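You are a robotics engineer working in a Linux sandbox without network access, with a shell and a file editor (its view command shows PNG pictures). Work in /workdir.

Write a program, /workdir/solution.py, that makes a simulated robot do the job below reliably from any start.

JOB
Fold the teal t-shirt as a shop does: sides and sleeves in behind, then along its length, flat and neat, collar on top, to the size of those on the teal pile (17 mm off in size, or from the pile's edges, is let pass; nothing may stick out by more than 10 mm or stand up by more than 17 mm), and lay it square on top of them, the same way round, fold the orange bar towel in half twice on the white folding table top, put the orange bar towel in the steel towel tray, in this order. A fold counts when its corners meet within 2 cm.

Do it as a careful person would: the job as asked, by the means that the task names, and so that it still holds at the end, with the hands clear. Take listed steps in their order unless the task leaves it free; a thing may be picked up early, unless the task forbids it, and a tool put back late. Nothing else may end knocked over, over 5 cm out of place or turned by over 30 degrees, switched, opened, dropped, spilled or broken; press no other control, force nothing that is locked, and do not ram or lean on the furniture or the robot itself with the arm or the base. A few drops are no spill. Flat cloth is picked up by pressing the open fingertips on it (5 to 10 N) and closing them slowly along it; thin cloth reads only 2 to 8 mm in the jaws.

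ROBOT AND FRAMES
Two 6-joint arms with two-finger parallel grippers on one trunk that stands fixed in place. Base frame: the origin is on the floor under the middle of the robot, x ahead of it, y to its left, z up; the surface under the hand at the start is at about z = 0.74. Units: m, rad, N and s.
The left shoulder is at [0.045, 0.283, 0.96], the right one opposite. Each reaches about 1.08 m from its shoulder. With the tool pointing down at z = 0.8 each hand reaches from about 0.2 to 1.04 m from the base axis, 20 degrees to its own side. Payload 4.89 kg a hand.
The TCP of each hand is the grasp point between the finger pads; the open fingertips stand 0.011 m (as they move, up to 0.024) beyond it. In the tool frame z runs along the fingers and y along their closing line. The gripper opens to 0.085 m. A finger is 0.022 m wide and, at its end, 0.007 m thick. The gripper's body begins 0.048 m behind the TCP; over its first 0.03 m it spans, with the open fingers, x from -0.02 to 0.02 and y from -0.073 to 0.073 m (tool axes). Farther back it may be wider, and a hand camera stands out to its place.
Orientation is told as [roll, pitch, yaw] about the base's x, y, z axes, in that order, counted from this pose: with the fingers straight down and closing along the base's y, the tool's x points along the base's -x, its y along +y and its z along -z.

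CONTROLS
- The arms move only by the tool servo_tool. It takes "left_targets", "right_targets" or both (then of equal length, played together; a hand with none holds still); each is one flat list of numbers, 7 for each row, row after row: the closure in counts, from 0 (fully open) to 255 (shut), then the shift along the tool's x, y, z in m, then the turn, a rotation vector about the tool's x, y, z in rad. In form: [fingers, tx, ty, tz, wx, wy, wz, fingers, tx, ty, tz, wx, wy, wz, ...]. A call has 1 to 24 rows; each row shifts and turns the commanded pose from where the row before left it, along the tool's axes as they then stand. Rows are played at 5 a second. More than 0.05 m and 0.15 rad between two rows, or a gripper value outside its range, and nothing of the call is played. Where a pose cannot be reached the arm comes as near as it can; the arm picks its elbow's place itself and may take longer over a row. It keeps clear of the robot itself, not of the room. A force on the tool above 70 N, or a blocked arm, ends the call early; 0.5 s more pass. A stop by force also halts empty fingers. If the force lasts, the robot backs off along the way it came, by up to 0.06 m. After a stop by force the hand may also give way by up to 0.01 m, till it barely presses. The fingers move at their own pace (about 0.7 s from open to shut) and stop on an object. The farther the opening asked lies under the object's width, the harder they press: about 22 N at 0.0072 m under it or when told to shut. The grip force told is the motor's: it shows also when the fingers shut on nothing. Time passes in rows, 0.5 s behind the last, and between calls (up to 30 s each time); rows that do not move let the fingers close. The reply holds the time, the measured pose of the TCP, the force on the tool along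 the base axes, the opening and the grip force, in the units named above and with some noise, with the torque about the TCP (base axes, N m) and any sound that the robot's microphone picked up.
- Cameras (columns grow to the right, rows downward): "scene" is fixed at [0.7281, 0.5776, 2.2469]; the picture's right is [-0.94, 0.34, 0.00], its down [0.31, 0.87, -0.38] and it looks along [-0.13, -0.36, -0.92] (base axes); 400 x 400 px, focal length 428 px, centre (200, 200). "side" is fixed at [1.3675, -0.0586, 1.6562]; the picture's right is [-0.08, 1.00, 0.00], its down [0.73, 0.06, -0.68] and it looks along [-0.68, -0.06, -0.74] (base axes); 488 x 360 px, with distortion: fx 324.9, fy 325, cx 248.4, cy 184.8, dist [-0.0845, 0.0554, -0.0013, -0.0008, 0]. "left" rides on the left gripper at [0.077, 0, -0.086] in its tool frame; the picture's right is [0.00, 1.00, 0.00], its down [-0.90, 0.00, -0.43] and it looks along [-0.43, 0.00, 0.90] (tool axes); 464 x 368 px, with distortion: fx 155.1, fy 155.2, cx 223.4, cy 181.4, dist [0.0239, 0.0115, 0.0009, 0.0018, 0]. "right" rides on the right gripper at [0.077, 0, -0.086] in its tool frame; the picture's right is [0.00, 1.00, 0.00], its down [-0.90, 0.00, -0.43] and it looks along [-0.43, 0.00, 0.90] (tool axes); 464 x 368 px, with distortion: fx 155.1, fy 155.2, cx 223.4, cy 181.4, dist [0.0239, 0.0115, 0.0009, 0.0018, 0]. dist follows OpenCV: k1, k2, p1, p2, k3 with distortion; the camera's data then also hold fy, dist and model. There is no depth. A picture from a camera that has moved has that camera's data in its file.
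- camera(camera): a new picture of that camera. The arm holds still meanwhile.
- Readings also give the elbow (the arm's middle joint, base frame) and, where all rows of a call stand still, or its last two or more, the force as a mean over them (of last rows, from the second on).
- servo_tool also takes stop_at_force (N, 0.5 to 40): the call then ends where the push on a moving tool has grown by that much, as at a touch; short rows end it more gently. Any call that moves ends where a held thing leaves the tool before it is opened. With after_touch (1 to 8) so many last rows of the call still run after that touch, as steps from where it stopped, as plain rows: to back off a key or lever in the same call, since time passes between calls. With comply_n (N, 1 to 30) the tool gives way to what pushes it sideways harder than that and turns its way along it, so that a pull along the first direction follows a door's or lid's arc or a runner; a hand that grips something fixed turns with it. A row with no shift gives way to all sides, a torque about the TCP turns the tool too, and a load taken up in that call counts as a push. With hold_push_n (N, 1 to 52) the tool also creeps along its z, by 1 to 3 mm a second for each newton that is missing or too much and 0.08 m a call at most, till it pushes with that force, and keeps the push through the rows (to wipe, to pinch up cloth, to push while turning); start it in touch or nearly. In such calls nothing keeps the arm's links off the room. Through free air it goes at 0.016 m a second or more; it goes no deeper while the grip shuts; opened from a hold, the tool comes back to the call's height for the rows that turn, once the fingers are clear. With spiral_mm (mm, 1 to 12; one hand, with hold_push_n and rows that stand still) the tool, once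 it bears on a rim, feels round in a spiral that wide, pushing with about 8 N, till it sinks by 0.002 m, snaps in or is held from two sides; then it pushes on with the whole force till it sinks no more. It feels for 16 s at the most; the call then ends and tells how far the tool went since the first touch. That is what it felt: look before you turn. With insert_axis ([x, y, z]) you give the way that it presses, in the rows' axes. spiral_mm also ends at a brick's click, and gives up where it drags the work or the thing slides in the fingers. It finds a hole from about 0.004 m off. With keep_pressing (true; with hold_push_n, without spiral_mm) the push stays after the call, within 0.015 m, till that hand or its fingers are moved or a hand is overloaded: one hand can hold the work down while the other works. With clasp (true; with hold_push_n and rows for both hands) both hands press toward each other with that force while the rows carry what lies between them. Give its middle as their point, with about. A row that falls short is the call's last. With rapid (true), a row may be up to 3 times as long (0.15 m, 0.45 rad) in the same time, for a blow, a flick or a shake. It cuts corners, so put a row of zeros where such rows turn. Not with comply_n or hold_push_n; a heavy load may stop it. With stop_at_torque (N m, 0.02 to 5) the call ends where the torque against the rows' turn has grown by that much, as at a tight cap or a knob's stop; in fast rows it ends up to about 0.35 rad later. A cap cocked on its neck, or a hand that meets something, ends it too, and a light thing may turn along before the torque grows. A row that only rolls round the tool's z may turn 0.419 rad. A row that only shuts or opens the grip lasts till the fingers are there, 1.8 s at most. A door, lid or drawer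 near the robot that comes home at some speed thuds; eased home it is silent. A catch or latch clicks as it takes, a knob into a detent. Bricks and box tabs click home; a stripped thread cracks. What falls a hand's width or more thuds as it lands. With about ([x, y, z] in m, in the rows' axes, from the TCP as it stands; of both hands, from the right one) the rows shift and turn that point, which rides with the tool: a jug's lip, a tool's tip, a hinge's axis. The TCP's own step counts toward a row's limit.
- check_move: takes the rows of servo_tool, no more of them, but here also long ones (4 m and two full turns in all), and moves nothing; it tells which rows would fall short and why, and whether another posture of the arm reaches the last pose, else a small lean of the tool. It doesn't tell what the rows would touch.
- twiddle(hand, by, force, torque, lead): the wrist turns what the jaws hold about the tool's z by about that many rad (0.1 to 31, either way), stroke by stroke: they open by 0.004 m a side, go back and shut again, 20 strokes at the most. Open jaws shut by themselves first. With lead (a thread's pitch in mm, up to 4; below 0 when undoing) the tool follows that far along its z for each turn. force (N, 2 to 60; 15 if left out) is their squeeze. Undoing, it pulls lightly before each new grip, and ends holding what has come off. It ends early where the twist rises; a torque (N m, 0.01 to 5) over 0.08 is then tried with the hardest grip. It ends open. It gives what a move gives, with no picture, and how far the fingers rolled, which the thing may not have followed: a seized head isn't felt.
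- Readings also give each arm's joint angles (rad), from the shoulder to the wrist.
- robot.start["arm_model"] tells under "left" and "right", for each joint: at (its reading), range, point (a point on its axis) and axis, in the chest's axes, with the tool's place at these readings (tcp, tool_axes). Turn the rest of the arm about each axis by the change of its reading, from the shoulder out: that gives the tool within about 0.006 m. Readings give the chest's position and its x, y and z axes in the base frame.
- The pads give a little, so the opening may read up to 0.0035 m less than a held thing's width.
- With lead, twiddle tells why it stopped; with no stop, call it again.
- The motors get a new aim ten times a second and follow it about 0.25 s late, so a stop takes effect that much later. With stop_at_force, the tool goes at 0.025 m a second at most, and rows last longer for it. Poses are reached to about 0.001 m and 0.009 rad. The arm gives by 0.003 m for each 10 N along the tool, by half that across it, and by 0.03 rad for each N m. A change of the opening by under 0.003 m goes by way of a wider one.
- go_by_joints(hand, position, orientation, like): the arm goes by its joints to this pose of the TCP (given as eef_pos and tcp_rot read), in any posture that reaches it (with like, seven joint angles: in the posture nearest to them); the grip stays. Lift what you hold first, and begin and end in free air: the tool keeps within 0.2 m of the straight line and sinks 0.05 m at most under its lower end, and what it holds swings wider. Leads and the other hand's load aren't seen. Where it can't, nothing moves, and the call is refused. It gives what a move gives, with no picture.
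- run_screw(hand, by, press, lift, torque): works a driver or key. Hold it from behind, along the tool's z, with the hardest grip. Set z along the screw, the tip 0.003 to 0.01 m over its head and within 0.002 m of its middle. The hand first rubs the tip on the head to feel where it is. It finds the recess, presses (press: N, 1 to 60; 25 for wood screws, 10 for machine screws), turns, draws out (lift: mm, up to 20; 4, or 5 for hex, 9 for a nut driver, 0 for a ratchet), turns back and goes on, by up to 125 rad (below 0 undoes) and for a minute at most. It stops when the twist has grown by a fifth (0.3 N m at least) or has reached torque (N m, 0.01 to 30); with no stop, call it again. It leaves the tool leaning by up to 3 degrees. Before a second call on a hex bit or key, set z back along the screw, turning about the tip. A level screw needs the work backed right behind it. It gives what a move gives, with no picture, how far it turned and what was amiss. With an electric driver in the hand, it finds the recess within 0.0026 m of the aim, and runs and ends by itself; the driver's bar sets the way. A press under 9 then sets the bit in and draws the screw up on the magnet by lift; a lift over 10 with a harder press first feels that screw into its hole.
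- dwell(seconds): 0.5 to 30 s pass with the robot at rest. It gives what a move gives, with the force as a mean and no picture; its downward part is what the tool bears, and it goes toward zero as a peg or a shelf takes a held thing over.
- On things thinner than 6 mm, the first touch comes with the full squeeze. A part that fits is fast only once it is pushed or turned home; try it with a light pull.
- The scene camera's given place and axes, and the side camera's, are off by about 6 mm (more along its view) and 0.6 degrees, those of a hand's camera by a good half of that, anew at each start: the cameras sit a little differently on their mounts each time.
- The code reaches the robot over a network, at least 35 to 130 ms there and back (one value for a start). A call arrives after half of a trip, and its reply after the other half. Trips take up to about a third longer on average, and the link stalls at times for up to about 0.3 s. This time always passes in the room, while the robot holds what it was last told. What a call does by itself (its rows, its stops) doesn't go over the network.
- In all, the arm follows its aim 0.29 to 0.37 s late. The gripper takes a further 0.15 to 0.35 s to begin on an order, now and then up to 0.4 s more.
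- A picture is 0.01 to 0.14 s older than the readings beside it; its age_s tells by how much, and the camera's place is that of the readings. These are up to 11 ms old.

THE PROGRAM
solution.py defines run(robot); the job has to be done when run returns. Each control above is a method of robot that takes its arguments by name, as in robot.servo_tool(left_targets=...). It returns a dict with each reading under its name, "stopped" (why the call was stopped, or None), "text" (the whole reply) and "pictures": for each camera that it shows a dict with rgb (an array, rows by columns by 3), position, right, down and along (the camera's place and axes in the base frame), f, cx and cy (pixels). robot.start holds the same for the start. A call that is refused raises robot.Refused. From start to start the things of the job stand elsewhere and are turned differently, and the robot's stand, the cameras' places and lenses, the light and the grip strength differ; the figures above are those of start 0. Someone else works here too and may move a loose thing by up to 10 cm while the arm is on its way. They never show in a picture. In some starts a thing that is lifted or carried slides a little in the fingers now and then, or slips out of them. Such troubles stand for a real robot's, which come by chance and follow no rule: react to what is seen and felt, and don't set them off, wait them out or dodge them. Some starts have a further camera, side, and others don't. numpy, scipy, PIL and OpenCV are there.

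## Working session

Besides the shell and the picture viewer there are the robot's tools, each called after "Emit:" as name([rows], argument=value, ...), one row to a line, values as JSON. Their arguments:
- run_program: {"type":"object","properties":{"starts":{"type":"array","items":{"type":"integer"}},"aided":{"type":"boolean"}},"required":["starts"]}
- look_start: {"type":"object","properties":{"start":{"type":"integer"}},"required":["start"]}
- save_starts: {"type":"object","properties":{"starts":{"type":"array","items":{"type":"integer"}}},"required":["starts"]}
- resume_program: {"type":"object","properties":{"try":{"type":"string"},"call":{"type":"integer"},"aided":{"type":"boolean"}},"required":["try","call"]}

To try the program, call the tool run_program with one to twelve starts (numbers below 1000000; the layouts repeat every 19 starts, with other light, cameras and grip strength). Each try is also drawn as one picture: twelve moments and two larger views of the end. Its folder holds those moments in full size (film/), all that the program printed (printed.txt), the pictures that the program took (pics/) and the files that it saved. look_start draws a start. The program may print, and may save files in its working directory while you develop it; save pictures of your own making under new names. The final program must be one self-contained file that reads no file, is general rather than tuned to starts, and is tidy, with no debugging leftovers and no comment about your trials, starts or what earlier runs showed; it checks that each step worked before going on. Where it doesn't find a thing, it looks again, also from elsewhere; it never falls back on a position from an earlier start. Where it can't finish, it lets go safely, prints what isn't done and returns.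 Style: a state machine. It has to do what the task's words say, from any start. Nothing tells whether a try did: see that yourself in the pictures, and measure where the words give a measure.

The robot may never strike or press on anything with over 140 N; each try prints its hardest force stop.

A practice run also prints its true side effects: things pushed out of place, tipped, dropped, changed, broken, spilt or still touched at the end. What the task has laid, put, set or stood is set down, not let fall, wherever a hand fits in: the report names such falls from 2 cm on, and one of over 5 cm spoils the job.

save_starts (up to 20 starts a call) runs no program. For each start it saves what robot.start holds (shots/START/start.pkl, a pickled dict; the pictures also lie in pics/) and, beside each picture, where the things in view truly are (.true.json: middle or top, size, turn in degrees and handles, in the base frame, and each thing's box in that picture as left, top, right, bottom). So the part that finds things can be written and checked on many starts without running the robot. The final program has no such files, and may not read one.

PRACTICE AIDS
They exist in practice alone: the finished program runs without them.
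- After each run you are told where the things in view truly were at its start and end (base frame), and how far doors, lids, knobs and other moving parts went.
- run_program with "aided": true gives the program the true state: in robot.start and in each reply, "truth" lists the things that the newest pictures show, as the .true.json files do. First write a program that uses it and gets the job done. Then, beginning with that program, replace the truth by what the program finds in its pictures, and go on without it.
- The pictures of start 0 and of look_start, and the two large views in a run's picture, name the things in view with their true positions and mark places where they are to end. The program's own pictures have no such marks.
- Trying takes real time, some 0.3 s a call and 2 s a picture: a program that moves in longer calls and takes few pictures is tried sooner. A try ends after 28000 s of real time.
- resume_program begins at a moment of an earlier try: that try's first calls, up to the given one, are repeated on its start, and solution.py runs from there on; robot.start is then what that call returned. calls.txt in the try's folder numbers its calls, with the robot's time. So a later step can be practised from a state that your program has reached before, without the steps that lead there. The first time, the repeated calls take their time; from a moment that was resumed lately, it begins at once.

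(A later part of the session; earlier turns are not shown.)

View /workdir/dev/all_sc.png

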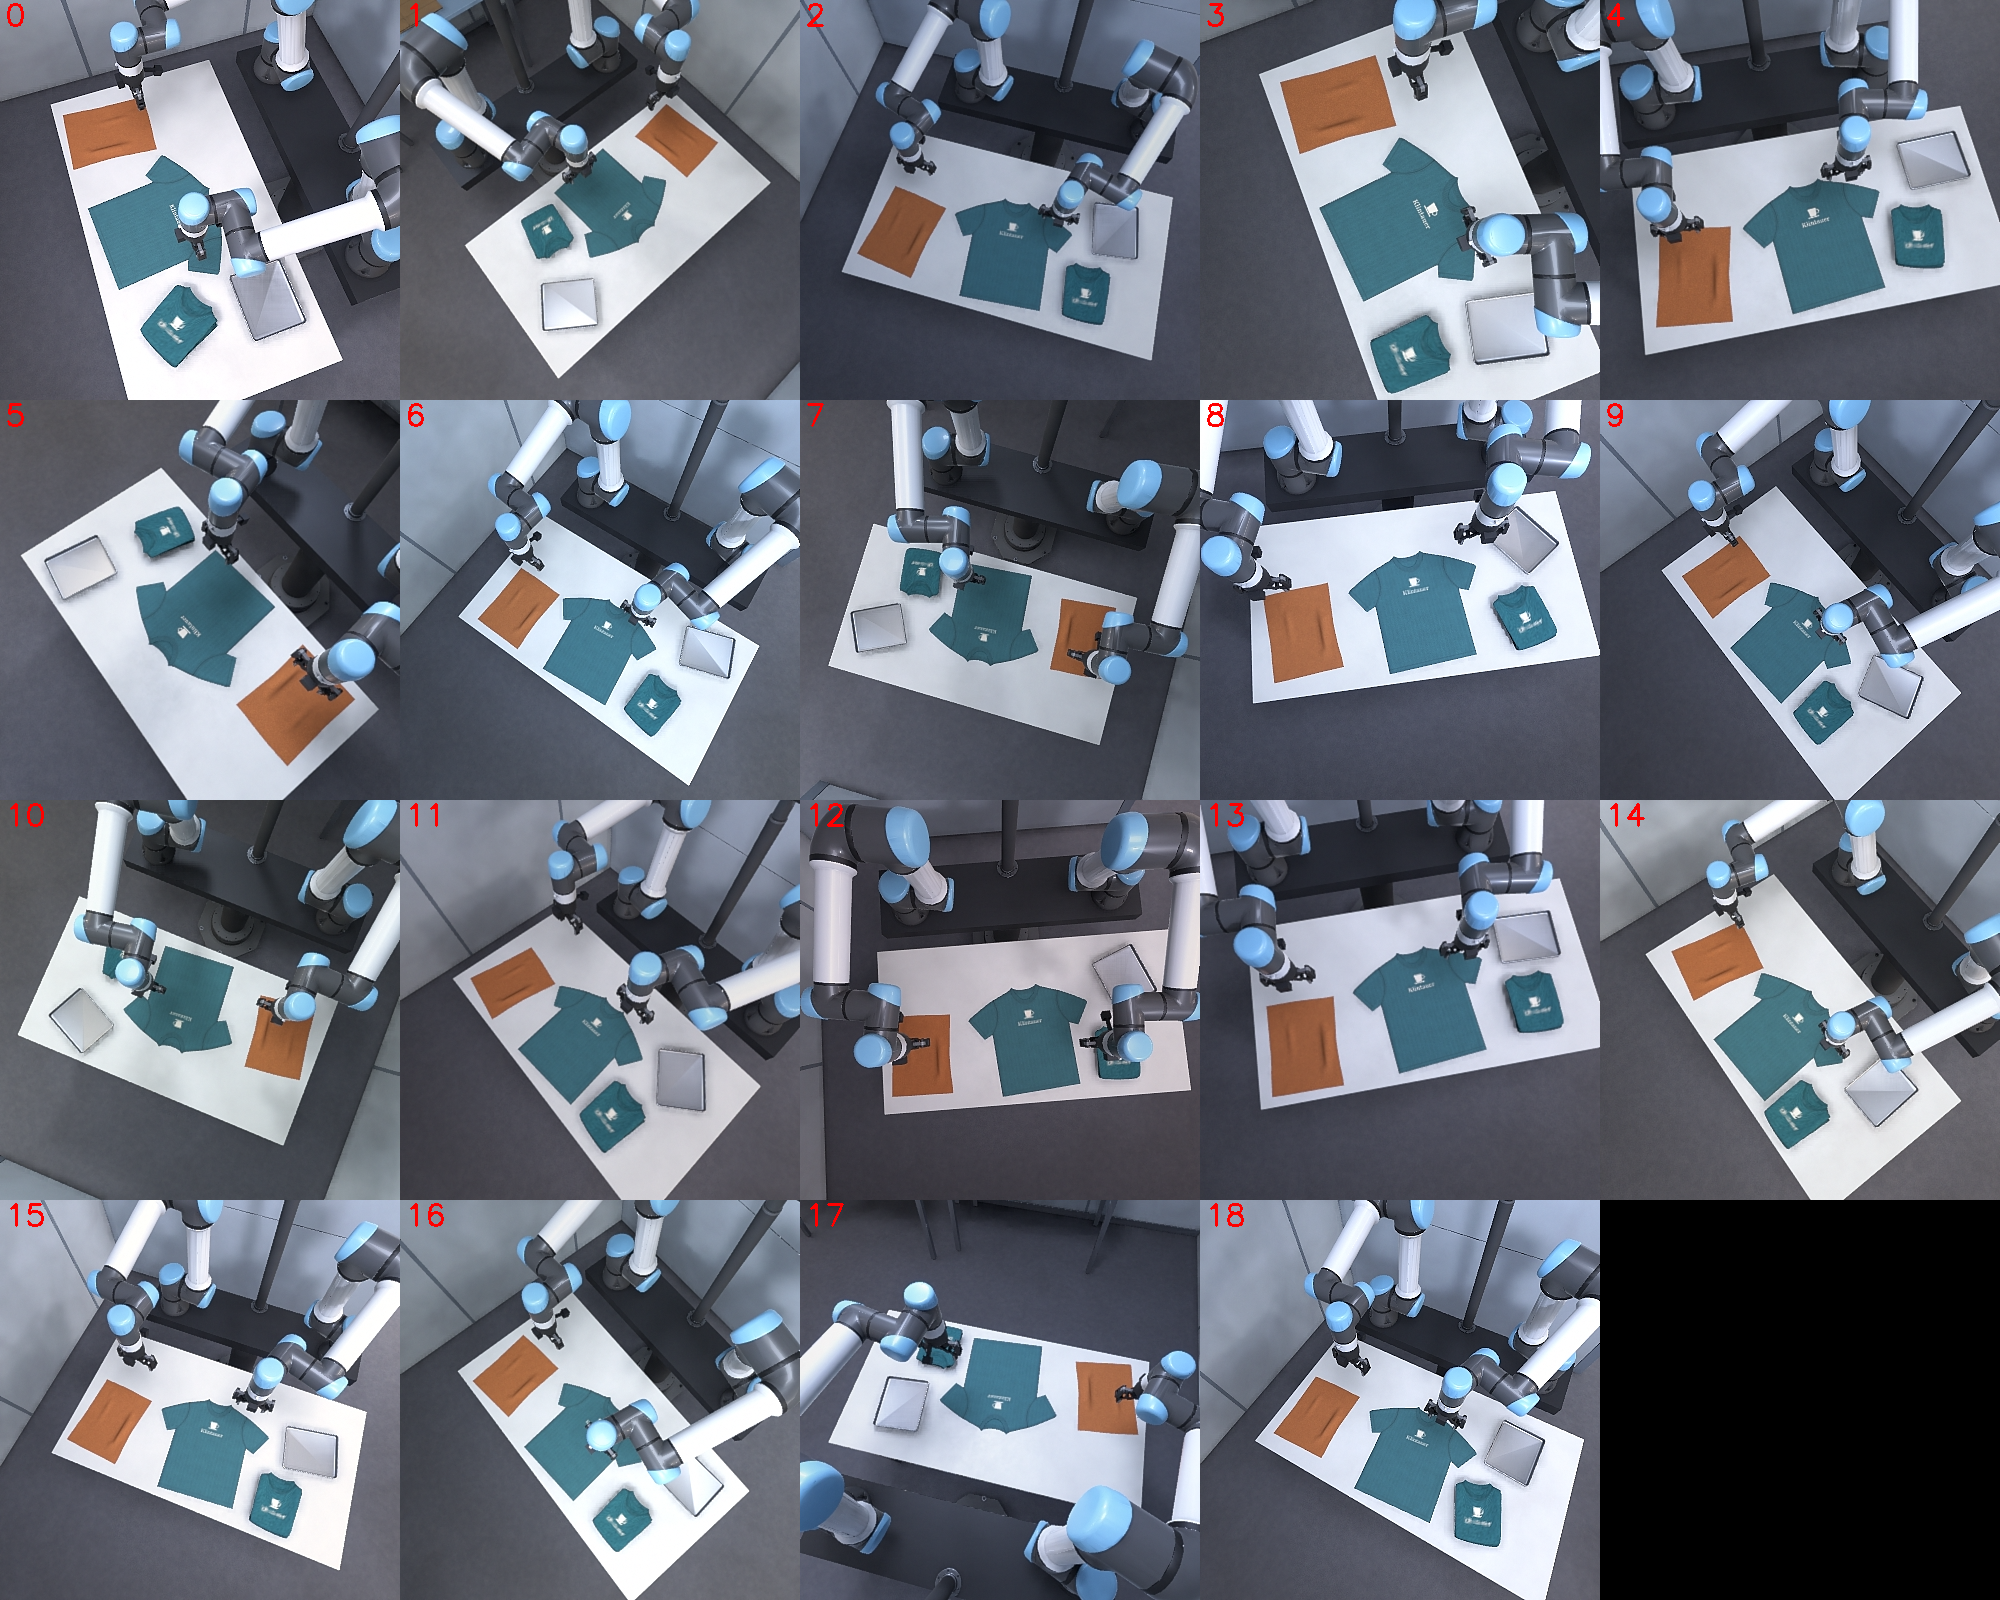

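View /workdir/dev/all_sd.png

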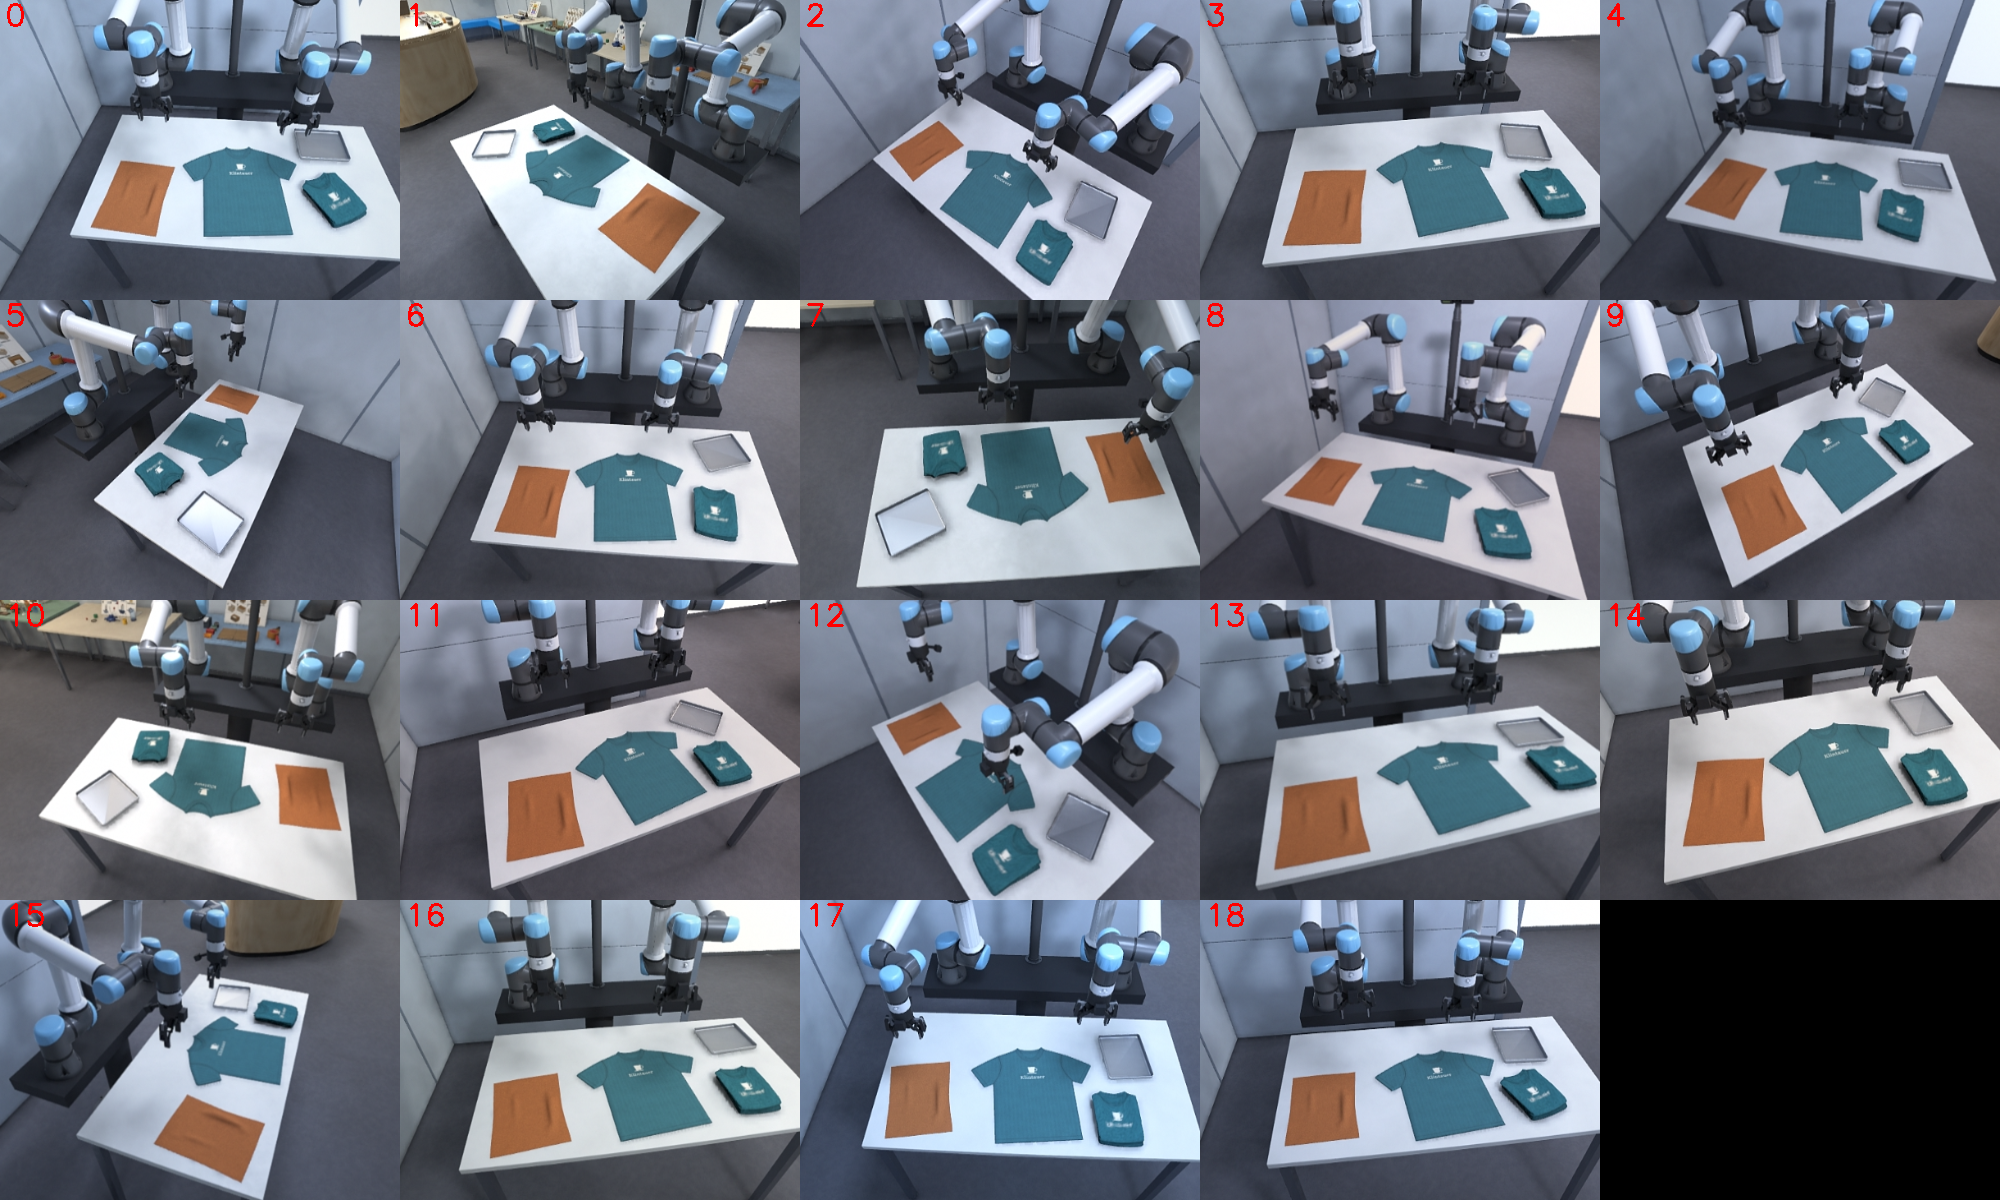

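```bash
cd /workdir; cat > dev/util.py <<'EOF'
import numpy as np, cv2, pickle, json
def project(p, P):
    d=P-np.asarray(p['position'])
    x=d@np.asarray(p['right']); y=d@np.asarray(p['down']); z=d@np.asarray(p['along'])
    z=np.where(z>1e-3,z,np.nan)
    x=x/z;y=y/z
    if p.get('dist') is not None:
        k1,k2,p1,p2,k3=p['dist']; r2=x*x+y*y
        g=1+k1*r2+k2*r2*r2+k3*r2**3
        x,y=x*g+2*p1*x*y+p2*(r2+2*x*x), y*g+p1*(r2+2*y*y)+2*p2*x*y
    return p['f']*x+p['cx'], p.get('fy',p['f'])*y+p['cy']
def ortho(p,x0,x1,y0,y1,z=0.742,res=0.001):
    # rows: x increasing downward ; cols: y increasing to right
    xs=np.arange(x0,x1,res); ys=np.arange(y0,y1,res)
    X,Y=np.meshgrid(xs,ys,indexing='ij')
    u,v=project(p,np.stack([X,Y,np.full_like(X,z)],-1))
    u=np.nan_to_num(u,nan=-10); v=np.nan_to_num(v,nan=-10)
    return cv2.remap(p['rgb'],(u-0.5).astype(np.float32),(v-0.5).astype(np.float32),cv2.INTER_CUBIC)
def grid(im,x0,y0,res=0.001,step=0.05):
    im=im.copy()
    H,W=im.shape[:2]
    ov=im.copy()
    for k in range(int(np.ceil(x0/step)),int((x0+H*res)/step)+1):
        r=int(round((k*step-x0)/res)); cv2.line(ov,(0,r),(W,r),(255,0,0),1); cv2.putText(im,f'{k*step:.2f}',(2,r-2),0,0.35,(255,0,0),1);cv2.putText(ov,f'{k*step:.2f}',(2,r-2),0,0.35,(255,0,0),1)
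    for k in range(int(np.ceil(y0/step)),int((y0+W*res)/step)+1):
        c=int(round((k*step-y0)/res)); cv2.line(ov,(c,0),(c,H),(255,0,0),1); cv2.putText(im,f'{k*step:.2f}',(c+2,10),0,0.35,(255,0,0),1);cv2.putText(ov,f'{k*step:.2f}',(c+2,10),0,0.35,(255,0,0),1)
    return cv2.addWeighted(im,0.75,ov,0.25,0)
def load(png):
    p=json.load(open(png[:-4]+'.json')); p['rgb']=cv2.imread(png)[...,::-1].copy(); return p
def save(name,im): cv2.imwrite(name,np.ascontiguousarray(im[...,::-1]))
EOF
python3 -c "
import sys; sys.path.insert(0,'dev')
from util import *
d=pickle.load(open('shots/0/start.pkl','rb'))
a=grid(ortho(d['pictures']['left'],0.3,1.0,-0.3,0.6),0.3,-0.3)
b=grid(ortho(d['pictures']['side'],0.3,1.0,-0.3,0.6),0.3,-0.3)
save('dev/o.png',np.hstack([a,b]))
"; for c in scene side left right; do python3 -c "
import json;print([ (o['name'],list(o.keys())) for o in json.load(open('shots/0/pics/000_$c.true.json'))['things']])"; done
```

```text
[('teal t-shirt', ['name', 'centre', 'corners', 'top_z', 'box']), ('orange bar towel', ['name', 'centre', 'corners', 'top_z', 'box']), ('white folding table top', ['name', 'top', 'size', 'yaw']), ('towel tray', ['name', 'top', 'size', 'yaw']), ('folded teal t-shirt', ['name', 'centre', 'size', 'yaw', 'tilt', 'foot_top_z', 'box']), ('folded teal t-shirt', ['name', 'centre', 'size', 'yaw', 'tilt', 'foot_top_z', 'box']), ('steel towel tray', ['name', 'centre', 'size', 'yaw', 'tilt', 'foot_top_z', 'box'])]
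[('teal t-shirt', ['name', 'centre', 'corners', 'top_z', 'box']), ('orange bar towel', ['name', 'centre', 'corners', 'top_z', 'box']), ('white folding table top', ['name', 'top', 'size', 'yaw']), ('towel tray', ['name', 'top', 'size', 'yaw']), ('folded teal t-shirt', ['name', 'centre', 'size', 'yaw', 'tilt', 'foot_top_z', 'box']), ('folded teal t-shirt', ['name', 'centre', 'size', 'yaw', 'tilt', 'foot_top_z', 'box']), ('steel towel tray', ['name', 'centre', 'size', 'yaw', 'tilt', 'foot_top_z', 'box'])]
[('teal t-shirt', ['name', 'centre', 'corners', 'top_z', 'box']), ('orange bar towel', ['name', 'centre', 'corners', 'top_z', 'box']), ('white folding table top', ['name', 'top', 'size', 'yaw']), ('towel tray', ['name', 'top', 'size', 'yaw']), ('folded teal t-shirt', ['name', 'centre', 'size', 'yaw', 'tilt', 'foot_top_z', 'box']), ('folded teal t-shirt', ['name', 'centre', 'size', 'yaw', 'tilt', 'foot_top_z', 'box']), ('steel towel tray', ['name', 'centre', 'size', 'yaw', 'tilt', 'foot_top_z', 'box'])]
[('teal t-shirt', ['name', 'centre', 'corners', 'top_z', 'box']), ('orange bar towel', ['name', 'centre', 'corners', 'top_z', 'box']), ('white folding table top', ['name', 'top', 'size', 'yaw']), ('towel tray', ['name', 'top', 'size', 'yaw']), ('folded teal t-shirt', ['name', 'centre', 'size', 'yaw', 'tilt', 'foot_top_z']), ('folded teal t-shirt', ['name', 'centre', 'size', 'yaw', 'tilt', 'foot_top_z']), ('steel towel tray', ['name', 'centre', 'size', 'yaw', 'tilt', 'foot_top_z'])]
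```

View /workdir/dev/o.png

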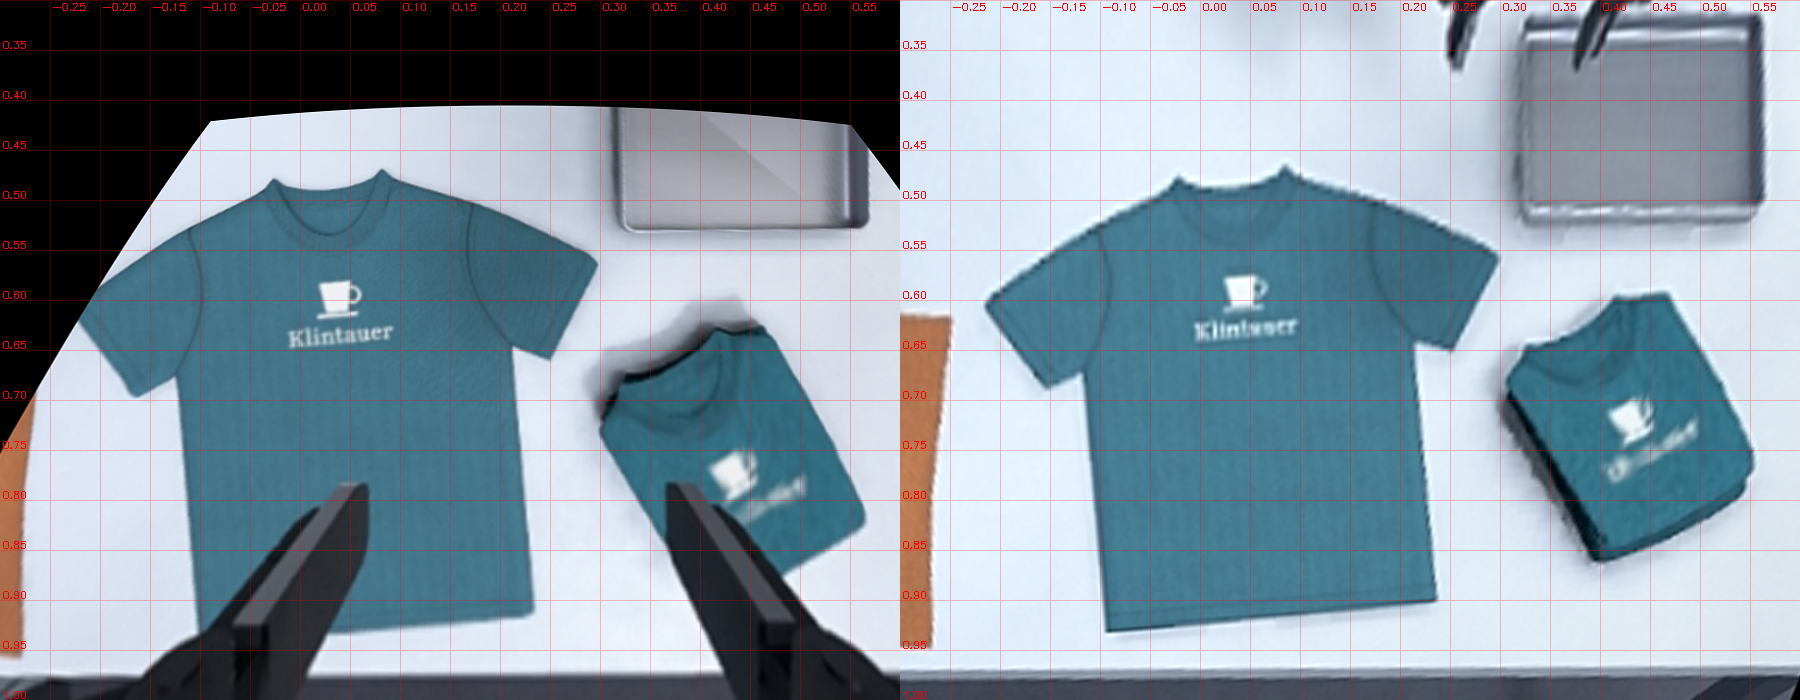

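```bash
cd /workdir; cat > dev/lib0.py <<'EOF'
import time
import numpy as np
import cv2
from scipy.spatial.transform import Rotation as Rot, Slerp

R0 = np.diag([-1.0, 1.0, -1.0])
HANDS = ("left", "right")


def rot_of(rpy):
    return Rot.from_euler("xyz", rpy).as_matrix() @ R0


def down(yaw):
    return rot_of([0, 0, yaw])


def counts(width):
    return float(np.clip(255 * (1 - width / 0.085), 0, 255))


class Arms:
    def __init__(self, robot):
        self.robot = robot
        self.last = robot.start
        self.p, self.R, self.g = {}, {}, {}
        self.sync()
        for h in HANDS:
            w = self.last[h + "_grip_width"]
            self.g[h] = 255.0 if self.last[h + "_grip_force"] > 5 else counts(w)

    def sync(self, hands=HANDS):
        for h in hands:
            self.p[h] = np.array(self.last[h + "_eef_pos"], float)
            self.R[h] = rot_of(self.last[h + "_tcp_rot"])

    def show(self, tag=""):
        r = self.last
        print(tag, "t=%.1f" % r["time"], "stop=", r["stopped"], "real=%.0f" % (time.time() - T0))
        for h in HANDS:
            print("   ", h, r[h + "_eef_pos"], r[h + "_tcp_rot"], "F", r[h + "_wrist_force"], "w", r[h + "_grip_width"], r[h + "_grip_force"], "cmd", np.round(self.p[h], 4))

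    def play(self, paths, **opt):
        """paths: hand -> list of (p, R, g), one per row."""
        n = max(len(v) for v in paths.values())
        for i in range(0, n, 24):
            args = {}
            for h, path in paths.items():
                path = list(path) + [path[-1]] * (n - len(path))
                flat = []
                for p, R, g in path[i:i + 24]:
                    t = self.R[h].T @ (np.asarray(p) - self.p[h])
                    w = Rot.from_matrix(self.R[h].T @ R).as_rotvec()
                    flat += [float(g), *map(float, t), *map(float, w)]
                    self.p[h], self.R[h], self.g[h] = np.array(p, float), R, g
                args[h + "_targets"] = flat
            self.last = self.robot.servo_tool(**args, **opt)
            if self.last["stopped"] or opt:
                self.sync(paths)
            if self.last["stopped"]:
                break
        return self.last

    def move(self, goals, step=0.04, turn=0.12, rows=1, **opt):
        """goals: hand -> (p, R, g) or list of such; None keeps."""
        goals = {h: (v if isinstance(v, list) else [v]) for h, v in goals.items()}
        cur = {h: (self.p[h], self.R[h], self.g[h]) for h in goals}
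        paths = {h: [] for h in goals}
        for k in range(max(len(v) for v in goals.values())):
            nxt, n = {}, rows
            for h, v in goals.items():
                q = v[min(k, len(v) - 1)]
                nxt[h] = tuple(c if a is None else a for a, c in zip(q, cur[h]))
                n = max(n, int(np.ceil(np.linalg.norm(np.asarray(nxt[h][0]) - cur[h][0]) / step)),
                        int(np.ceil(Rot.from_matrix(cur[h][1].T @ nxt[h][1]).magnitude() / turn)))
            for h in goals:
                p0, Ra, g0 = cur[h]
                p1, Rb, g1 = nxt[h]
                w = Rot.from_matrix(Ra.T @ Rb).as_rotvec()
                for i in range(1, n + 1):
                    f = i / n
                    paths[h].append((p0 + f * (np.asarray(p1) - p0), Ra @ Rot.from_rotvec(f * w).as_matrix(), g0 + f * (g1 - g0)))
                cur[h] = (np.asarray(p1, float), Rb, g1)
        return self.play(paths, **opt)

    def pic(self, *cams):
        out = []
        for c in cams:
            r = self.robot.camera(camera=c)
            out.append(r["pictures"][c])
        return out

T0 = time.time()
EOF
cat > dev/e1.py <<'EOF'

def run(robot):
    A = Arms(robot)
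    hem = np.array([0.9195, 0.070, 0]); u = np.array([-0.9962, -0.0871, 0]); v = np.array([-0.0871, 0.9962, 0])
    yaw = 0.0872
    def P(s, t, z): return hem + s * u + t * v + [0, 0, z]
    R = down(yaw)
    g = counts(0.04)
    A.move({"left": (P(0.035, 0.095, 0.90), R, g), "right": (P(0.39, -0.1, 0.90), R, g)}); A.show("above")
    print(A.last["text"]); print(list(A.last.keys()), list(A.last["pictures"].keys()))
    A.move({"left": (P(0.035, 0.095, 0.78), R, g), "right": [(P(0.39, 0.095, 0.85), R, g), (P(0.39, 0.095, 0.78), R, g)]}); A.show("near")
    for h in HANDS:
        A.move({h: (A.p[h] - [0, 0, 0.03], None, None)}, step=0.004, stop_at_force=4); A.show("touch " + h)
        print(A.last["text"])
    A.pic("left", "side")
    A.move({h: (None, None, 255) for h in HANDS}, rows=12, hold_push_n=7); A.show("pinch")
    print(A.last["text"])
    A.pic("left", "right")
    A.move({h: (A.p[h] + [0, 0, 0.05], None, None) for h in HANDS}, step=0.01); A.show("lift")
    A.pic("left", "right", "side")
    A.move({h: (A.p[h] + [0, 0, 0.15] - 0.08 * v, None, None) for h in HANDS}, step=0.02); A.show("lift2")
    A.pic("left", "right", "side", "scene")
    A.move({h: (A.p[h] + [0, 0, -0.19] + 0.15 * v, None, None) for h in HANDS}, step=0.015); A.show("lay")
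    A.pic("left", "right", "side")
    A.move({h: (None, None, counts(0.03)) for h in HANDS}, rows=4); A.show("open")
    A.move({h: (A.p[h] + [0, 0, 0.2], None, None) for h in HANDS}); A.show("up")
    A.pic("left", "right", "side", "scene")
EOF
cat dev/lib0.py dev/e1.py > solution.py
```

```text
(no output)
```

Emit:
run_program(starts=[0], aided=true)

```text
start 0: the program ran to its end; ended at 32 s after 28 calls; force stops 0; side effects: none; picture: runs/002_start0/film.png
truly, at the start (base frame, m): teal t-shirt middle [0.689, 0.05, 0.742]; orange bar towel middle [0.774, -0.39, 0.741]; white folding table top top [0.62, 0.05, 0.74], turned 90.0 degrees; towel tray top [0.432, 0.435, 0.744], turned -90.0 degrees; folded teal t-shirt middle [0.74, 0.412, 0.771], turned 119.0 degrees; folded teal t-shirt middle [0.738, 0.423, 0.75], turned 116.0 degrees; steel towel tray middle [0.432, 0.435, 0.75], turned -90.0 degrees
truly, at the end (base frame, m): teal t-shirt middle [0.682, 0.109, 0.745]; orange bar towel middle [0.774, -0.39, 0.741]; white folding table top top [0.62, 0.05, 0.74], turned 90.0 degrees; towel tray top [0.432, 0.435, 0.744], turned -90.0 degrees; folded teal t-shirt middle [0.74, 0.412, 0.771], turned 119.0 degrees; folded teal t-shirt middle [0.738, 0.423, 0.75], turned 116.0 degrees; steel towel tray middle [0.432, 0.435, 0.75], turned -90.0 degrees
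ne real=111
    left [0.8777, 0.161, 0.7665] [-0.003, -0.009, 0.082] F [-1.1, 0.9, 7.7] w 0.0041 19.4 cmd [0.8777 0.161  0.7665]
    right [0.5225, 0.1311, 0.7663] [0.004, 0.0, 0.086] F [-1.2, -0.9, 8.8] w 0.0034 16.4 cmd [0.5225 0.1311 0.7663]
time: 14.0
left_eef_pos: [0.8777, 0.161, 0.7665]
left_tcp_rot: [-0.003, -0.009, 0.082]
left_wrist_force: [-1.1, 0.9, 7.7]
left_mean force: [-0.38, 0.04, 7.24]
left_moment: [0.01, 0.04, -0.04]
left_grip_width: 0.0041
left_grip_force: 19.4
left_joint angles: [0.15, 1.108, 0.0, 0.836, 1.951, 1.569, 0.232]
left_elbow: [0.434, 0.3531, 1.1472]
right_eef_pos: [0.5225, 0.1311, 0.7663]
right_tcp_rot: [0.004, 0.0, 0.086]
right_wrist_force: [-1.2, -0.9, 8.8]
right_mean force: [0.17, -0.26, 7.16]
right_moment: [-0.03, 0.02, -0.03]
right_grip_width: 0.0034
right_grip_force: 16.4
right_joint angles: [0.684, 0.798, 0.0, 1.463, 2.26, 1.569, 0.599]
right_elbow: [0.2898, -0.2258, 1.2552]
left joints allow a turn about the tool's z of: [3.142, -2.793]
right joints allow a turn about the tool's z of: [2.443, -3.665]
chest position: [-0.0003, -0.0002, 0.96]
chest axes: [[1.0, 0.0, 0.0004], [0.0, 1.0, 0.0001], [-0.0004, -0.0001, 1.0]]
lift t=15.9 stop= None real=162
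    left [0.877, 0.1603, 0.813] [-0.003, -0.007, 0.082] F [-0.2, -0.5, -0.7] w 0.0041 18.7 cmd [0.8777 0.161  0.8165]
    right [0.5217, 0.1309, 0.8133] [0.002, 0.002, 0.086] F [0.1, 0.2, 0.6] w 0.0034 16.6 cmd [0.5225 0.1311 0.8163]
lift2 t=18.8 stop= None real=249
    left [0.8855, 0.0826, 0.9615] [-0.003, -0.007, 0.082] F [0.4, -0.8, 0.8] w 0.0041 19.0 cmd [0.8847 0.0813 0.9665]
    right [0.5296, 0.0514, 0.9615] [0.002, 0.002, 0.086] F [0.1, -0.2, -0.9] w 0.0034 16.6 cmd [0.5295 0.0514 0.9663]
lay t=23.1 stop= None real=386
    left [0.8715, 0.2324, 0.7731] [-0.003, -0.007, 0.082] F [-1.3, -0.8, 0.7] w 0.0036 18.3 cmd [0.8716 0.2307 0.7765]
    right [0.5161, 0.2006, 0.7735] [0.002, 0.0, 0.086] F [0.8, 0.2, 0.1] w 0.0034 16.2 cmd [0.5164 0.2008 0.7763]
open t=30.1 stop= None real=486
    left [0.8716, 0.2324, 0.7728] [-0.003, -0.007, 0.082] F [-0.5, -0.1, 0.0] w 0.0296 0.0 cmd [0.8716 0.2307 0.7765]
    right [0.5163, 0.2003, 0.7733] [0.002, 0.002, 0.086] F [-0.5, -0.7, -0.1] w 0.0294 0.1 cmd [0.5164 0.2008 0.7763]
up t=31.7 stop= None real=499
    left [0.8735, 0.2311, 0.9734] [0.0, -0.003, 0.082] F [0.0, -0.6, -0.2] w 0.0296 0.0 cmd [0.8716 0.2307 0.9765]
    right [0.5163, 0.2003, 0.9715] [0.002, 0.002, 0.086] F [0.4, 0.3, -0.4] w 0.0294 0.1 cmd [0.5164 0.2008 0.9763]
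```

```bash
cd /workdir; ls runs runs/002_start0 runs/002_start0/*/; cat runs/002_start0/calls.txt | cut -c1-200; head -120 runs/002_start0/printed.txt
```

```text
runs:
002_start0

runs/002_start0:
calls.txt
film
film.png
pics
printed.txt
solution.py

runs/002_start0/film/:
00_0s.png
01_7s.png
02_7s.png
03_14s.png
04_14s.png
05_19s.png
06_19s.png
07_30s.png
08_30s.png
09_32s.png
10_32s.png
11_32s.png

runs/002_start0/pics/:
000_left.json
000_left.png
000_right.json
000_right.png
000_scene.json
000_scene.png
000_side.json
000_side.png
006_left.json
006_left.png
007_side.json
007_side.png
010_left.json
010_left.png
011_right.json
011_right.png
013_left.json
013_left.png
014_right.json
014_right.png
015_side.json
015_side.png
017_left.json
017_left.png
018_right.json
018_right.png
019_side.json
019_side.png
020_scene.json
020_scene.png
022_left.json
022_left.png
023_right.json
023_right.png
024_side.json
024_side.png
028_left.json
028_left.png
029_right.json
029_right.png
030_side.json
030_side.png
031_scene.json
031_scene.png
1 2.4 s servo_tool
2 4.7 s servo_tool
3 6.5 s servo_tool
4 8.5 s servo_tool
5 8.5 s camera
6 8.6 s camera
7 14.0 s servo_tool
8 14.0 s camera
9 14.1 s camera
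10 15.9 s servo_tool
11 16.0 s camera
12 16.0 s camera
13 16.1 s camera
14 18.8 s servo_tool
15 18.9 s camera
16 18.9 s camera
17 19.0 s camera
18 19.0 s camera
19 23.1 s servo_tool
20 23.1 s camera
21 23.2 s camera
22 23.2 s camera
23 30.1 s servo_tool
24 31.7 s servo_tool
25 31.7 s camera
26 31.8 s camera
27 31.8 s camera
28 31.9 s camera
above t=2.4 stop= None real=2
    left [0.8754, 0.1599, 0.9002] [0.0, -0.002, 0.084] F [0.2, 0.0, -0.7] w 0.0403 0.0 cmd [0.8764 0.1616 0.9   ]
    right [0.5405, -0.0635, 0.9026] [0.0, -0.002, 0.087] F [0.6, 0.1, -0.4] w 0.0402 0.1 cmd [ 0.5397 -0.0636  0.9   ]
time: 2.4
left_eef_pos: [0.8754, 0.1599, 0.9002]
left_tcp_rot: [0.0, -0.002, 0.084]
left_wrist_force: [0.2, 0.0, -0.7]
left_moment: [0.02, 0.0, -0.01]
left_grip_width: 0.0403
left_grip_force: 0.0
left_joint angles: [0.152, 0.993, 0.0, 0.705, 1.702, 1.571, 0.236]
left_elbow: [0.4131, 0.3593, 1.1917]
right_eef_pos: [0.5405, -0.0635, 0.9026]
right_tcp_rot: [0.0, -0.002, 0.087]
right_wrist_force: [0.6, 0.1, -0.4]
right_moment: [-0.02, 0.02, -0.01]
right_grip_width: 0.0402
right_grip_force: 0.1
right_joint angles: [0.412, 0.368, 0.0, 1.775, 2.145, 1.571, 0.325]
right_elbow: [0.1984, -0.3529, 1.3579]
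left joints allow a turn about the tool's z of: [3.142, -2.793]
right joints allow a turn about the tool's z of: [2.618, -3.316]
chest position: [0.0001, -0.0001, 0.96]
chest axes: [[1.0, 0.0, -0.0001], [0.0, 1.0, 0.0], [0.0001, 0.0, 1.0]]
['stopped', 'text', 'time', 'left_eef_pos', 'left_tcp_rot', 'left_wrist_force', 'left_moment', 'left_grip_width', 'left_grip_force', 'left_joint angles', 'left_elbow', 'right_eef_pos', 'right_tcp_rot', 'right_wrist_force', 'right_moment', 'right_grip_width', 'right_grip_force', 'right_joint angles', 'right_elbow', "left joints allow a turn about the tool's z of", "right joints allow a turn about the tool's z of", 'chest position', 'chest axes', 'truth', 'pictures'] []
near t=4.7 stop= None real=5
    left [0.8758, 0.1609, 0.781] [-0.002, -0.004, 0.084] F [-0.1, -0.2, 0.2] w 0.0403 0.0 cmd [0.8764 0.1616 0.78  ]
    right [0.5209, 0.1303, 0.783] [0.002, -0.002, 0.087] F [-0.5, 0.8, 1.3] w 0.0402 0.0 cmd [0.5227 0.1307 0.78  ]
touch left t=6.5 stop= stopped in row 6 (left hand): the force on the tool changed by as much as was asked; the commanded pose now lies on the row's line, as far along as the tool got real=17
    left [0.8774, 0.161, 0.765] [-0.002, -0.004, 0.084] F [0.6, -0.1, 0.4] w 0.0408 0.0 cmd [0.8774 0.161  0.765 ]
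    right [0.5217, 0.1302, 0.7823] [0.002, -0.002, 0.087] F [1.7, 0.8, 0.4] w 0.0402 0.0 cmd [0.5227 0.1307 0.78  ]
time: 6.5
left_eef_pos: [0.8774, 0.161, 0.765]
left_tcp_rot: [-0.002, -0.004, 0.084]
left_wrist_force: [0.6, -0.1, 0.4]
left_moment: [0.01, 0.01, 0.0]
left_grip_width: 0.0408
left_grip_force: 0.0
left_joint angles: [0.15, 1.11, 0.0, 0.833, 1.946, 1.571, 0.234]
left_elbow: [0.4362, 0.3564, 1.1474]
right_eef_pos: [0.5217, 0.1302, 0.7823]
right_tcp_rot: [0.002, -0.002, 0.087]
right_wrist_force: [1.7, 0.8, 0.4]
right_moment: [0.01, -0.03, 0.0]
right_grip_width: 0.0402
right_grip_force: 0.0
right_joint angles: [0.686, 0.77, 0.0, 1.464, 2.236, 1.571, 0.599]
right_elbow: [0.2832, -0.2269, 1.2612]
left joints allow a turn about the tool's z of: [3.142, -2.793]
chest position: [-0.0, -0.0001, 0.96]
chest axes: [[1.0, 0.0, 0.0], [0.0, 1.0, 0.0], [0.0, 0.0, 1.0]]
stopped in row 6 (left hand): the force on the tool changed by as much as was asked; the commanded pose now lies on the row's line, as far along as the tool got
touch right t=8.5 stop= stopped in row 7 (right hand): the force on the tool changed by as much as was asked; the commanded pose now lies on the row's line, as far along as the tool got real=39
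    left [0.8773, 0.161, 0.7653] [-0.002, -0.004, 0.084] F [0.1, -0.7, -0.1] w 0.0402 0.0 cmd [0.8774 0.161  0.765 ]
    right [0.522, 0.1303, 0.765] [0.002, -0.002, 0.087] F [-0.1, 0.1, 0.9] w 0.0402 0.2 cmd [0.522  0.1303 0.765 ]
time: 8.5
left_eef_pos: [0.8773, 0.161, 0.7653]
left_tcp_rot: [-0.002, -0.004, 0.084]
left_wrist_force: [0.1, -0.7, -0.1]
left_moment: [0.0, 0.0, -0.02]
left_grip_width: 0.0402
left_grip_force: 0.0
left_joint angles: [0.15, 1.108, 0.0, 0.833, 1.946, 1.571, 0.234]
left_elbow: [0.4362, 0.3564, 1.1474]
right_eef_pos: [0.522, 0.1303, 0.765]
right_tcp_rot: [0.002, -0.002, 0.087]
right_wrist_force: [-0.1, 0.1, 0.9]
right_moment: [-0.01, -0.03, 0.0]
right_grip_width: 0.0402
right_grip_force: 0.2
right_joint angles: [0.684, 0.796, 0.0, 1.468, 2.267, 1.571, 0.597]
right_elbow: [0.2895, -0.2241, 1.2578]
right joints allow a turn about the tool's z of: [2.443, -3.665]
chest position: [-0.0, -0.0001, 0.96]
chest axes: [[1.0, 0.0, 0.0], [0.0, 1.0, 0.0], [0.0, 0.0, 1.0]]
stopped in row 7 (right hand): the force on the tool changed by as much as was asked; the commanded pose now lies on the row's line, as far along as the tool got
pinch t=14.0 stop= None real=111
    left [0.8777, 0.161, 0.7665] [-0.003, -0.009, 0.082] F [-1.1, 0.9, 7.7] w 0.0041 19.4 cmd [0.8777 0.161  0.7665]
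    right [0.5225, 0.1311, 0.7663] [0.004, 0.0, 0.086] F [-1.2, -0.9, 8.8] w 0.0034 16.4 cmd [0.5225 0.1311 0.7663]
time: 14.0
left_eef_pos: [0.8777, 0.161, 0.7665]
left_tcp_rot: [-0.003, -0.009, 0.082]
left_wrist_force: [-1.1, 0.9, 7.7]
left_mean force: [-0.38, 0.04, 7.24]
left_moment: [0.01, 0.04, -0.04]
left_grip_width: 0.0041
left_grip_force: 19.4
left_joint angles: [0.15, 1.108, 0.0, 0.836, 1.951, 1.569, 0.232]
left_elbow: [0.434, 0.3531, 1.1472]
right_eef_pos: [0.5225, 0.1311, 0.7663]
right_tcp_rot: [0.004, 0.0, 0.086]
right_wrist_force: [-1.2, -0.9, 8.8]
right_mean force: [0.17, -0.26, 7.16]
right_moment: [-0.03, 0.02, -0.03]
right_grip_width: 0.0034
right_grip_force: 16.4
right_joint angles: [0.684, 0.798, 0.0, 1.463, 2.26, 1.569, 0.599]
right_elbow: [0.2898, -0.2258, 1.2552]
left joints allow a turn about the tool's z of: [3.142, -2.793]
right joints allow a turn about the tool's z of: [2.443, -3.665]
chest position: [-0.0003, -0.0002, 0.96]
chest axes: [[1.0, 0.0, 0.0004], [0.0, 1.0, 0.0001], [-0.0004, -0.0001, 1.0]]
lift t=15.9 stop= None real=162
    left [0.877, 0.1603, 0.813] [-0.003, -0.007, 0.082] F [-0.2, -0.5, -0.7] w 0.0041 18.7 cmd [0.8777 0.161  0.8165]
    right [0.5217, 0.1309, 0.8133] [0.002, 0.002, 0.086] F [0.1, 0.2, 0.6] w 0.0034 16.6 cmd [0.5225 0.1311 0.8163]
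lift2 t=18.8 stop= None real=249
    left [0.8855, 0.0826, 0.9615] [-0.003, -0.007, 0.082] F [0.4, -0.8, 0.8] w 0.0041 19.0 cmd [0.8847 0.0813 0.9665]
    right [0.5296, 0.0514, 0.9615] [0.002, 0.002, 0.086] F [0.1, -0.2, -0.9] w 0.0034 16.6 cmd [0.5295 0.0514 0.9663]
lay t=23.1 stop= None real=386
    left [0.8715, 0.2324, 0.7731] [-0.003, -0.007, 0.082] F [-1.3, -0.8, 0.7] w 0.0036 18.3 cmd [0.8716 0.2307 0.7765]
    right [0.5161, 0.2006, 0.7735] [0.002, 0.0, 0.086] F [0.8, 0.2, 0.1] w 0.0034 16.2 cmd [0.5164 0.2008 0.7763]
open t=30.1 stop= None real=486
    left [0.8716, 0.2324, 0.7728] [-0.003, -0.007, 0.082] F [-0.5, -0.1, 0.0] w 0.0296 0.0 cmd [0.8716 0.2307 0.7765]
    right [0.5163, 0.2003, 0.7733] [0.002, 0.002, 0.086] F [-0.5, -0.7, -0.1] w 0.0294 0.1 cmd [0.5164 0.2008 0.7763]
up t=31.7 stop= None real=499
    left [0.8735, 0.2311, 0.9734] [0.0, -0.003, 0.082] F [0.0, -0.6, -0.2] w 0.0296 0.0 cmd [0.8716 0.2307 0.9765]
    right [0.5163, 0.2003, 0.9715] [0.002, 0.002, 0.086] F [0.4, 0.3, -0.4] w 0.0294 0.1 cmd [0.5164 0.2008 0.9763]
```

View /workdir/runs/002_start0/film.png

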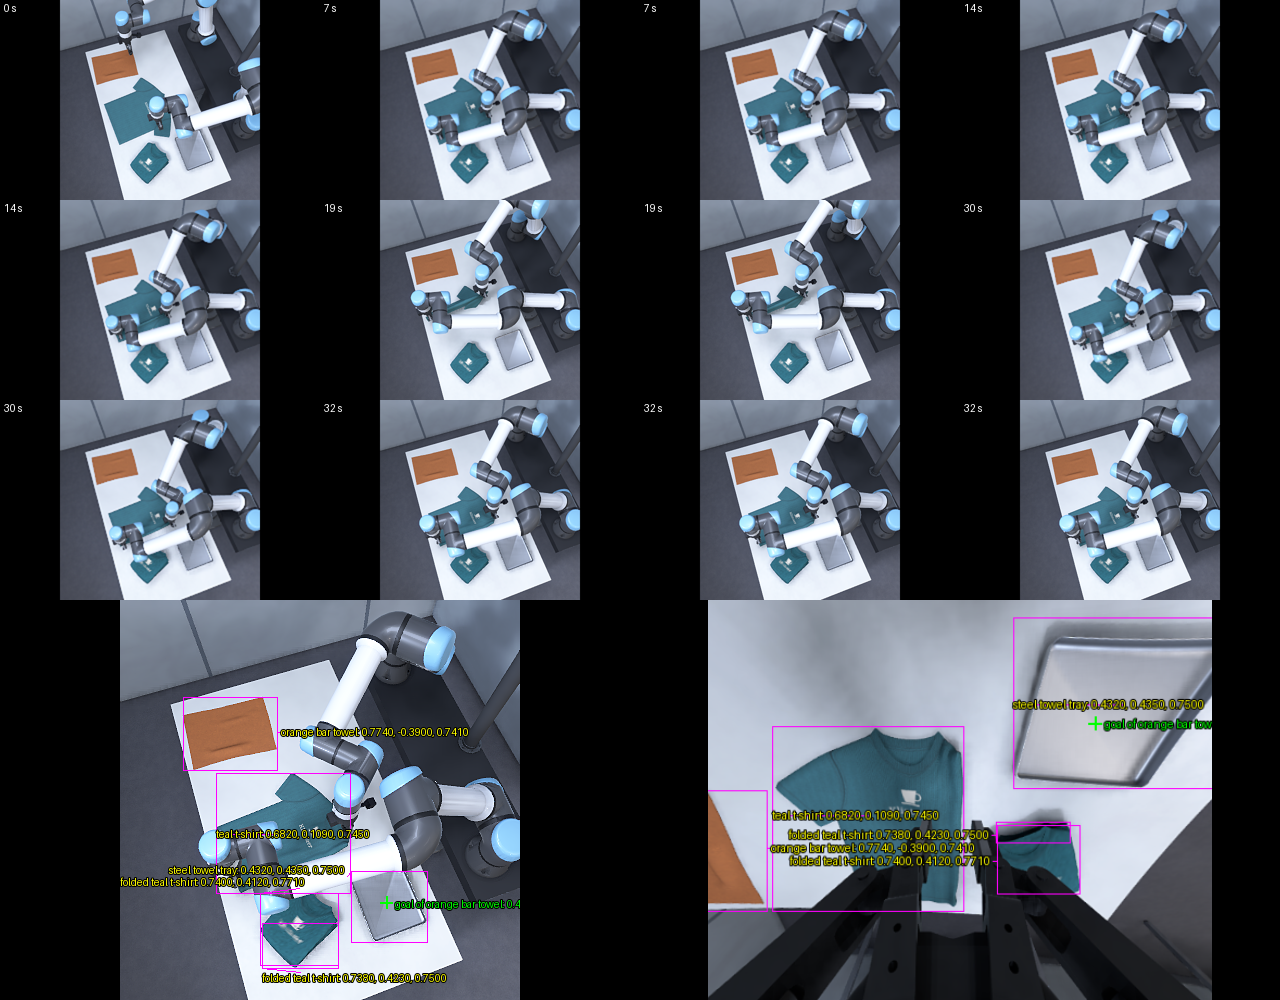

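```bash
cd /workdir; cat > dev/mont.py <<'EOF'
import sys, glob, cv2, numpy as np, os
# usage: mont.py out cols scale files...
out=sys.argv[1]; cols=int(sys.argv[2]); sc=float(sys.argv[3]); files=sys.argv[4:]
ims=[]
for f in files:
    im=cv2.imread(f); 
    c=np.zeros((int(400*sc),int(488*sc),3),np.uint8)
    k=min(c.shape[0]/im.shape[0],c.shape[1]/im.shape[1])
    im=cv2.resize(im,None,fx=k,fy=k,interpolation=cv2.INTER_CUBIC if k>1 else cv2.INTER_AREA)[:c.shape[0],:c.shape[1]]
    c[:im.shape[0],:im.shape[1]]=im
    cv2.putText(c,os.path.basename(f)[:-4],(4,14),0,0.5,(0,255,255),1); ims.append(c)
while len(ims)%cols: ims.append(np.zeros_like(ims[0]))
cv2.imwrite(out,np.vstack([np.hstack(ims[i:i+cols]) for i in range(0,len(ims),cols)]))
EOF
python3 dev/mont.py dev/m.png 4 1 $(ls runs/002_start0/pics/*.png | grep -v -e 000_ -e scene)
```

```text
(no output)
```

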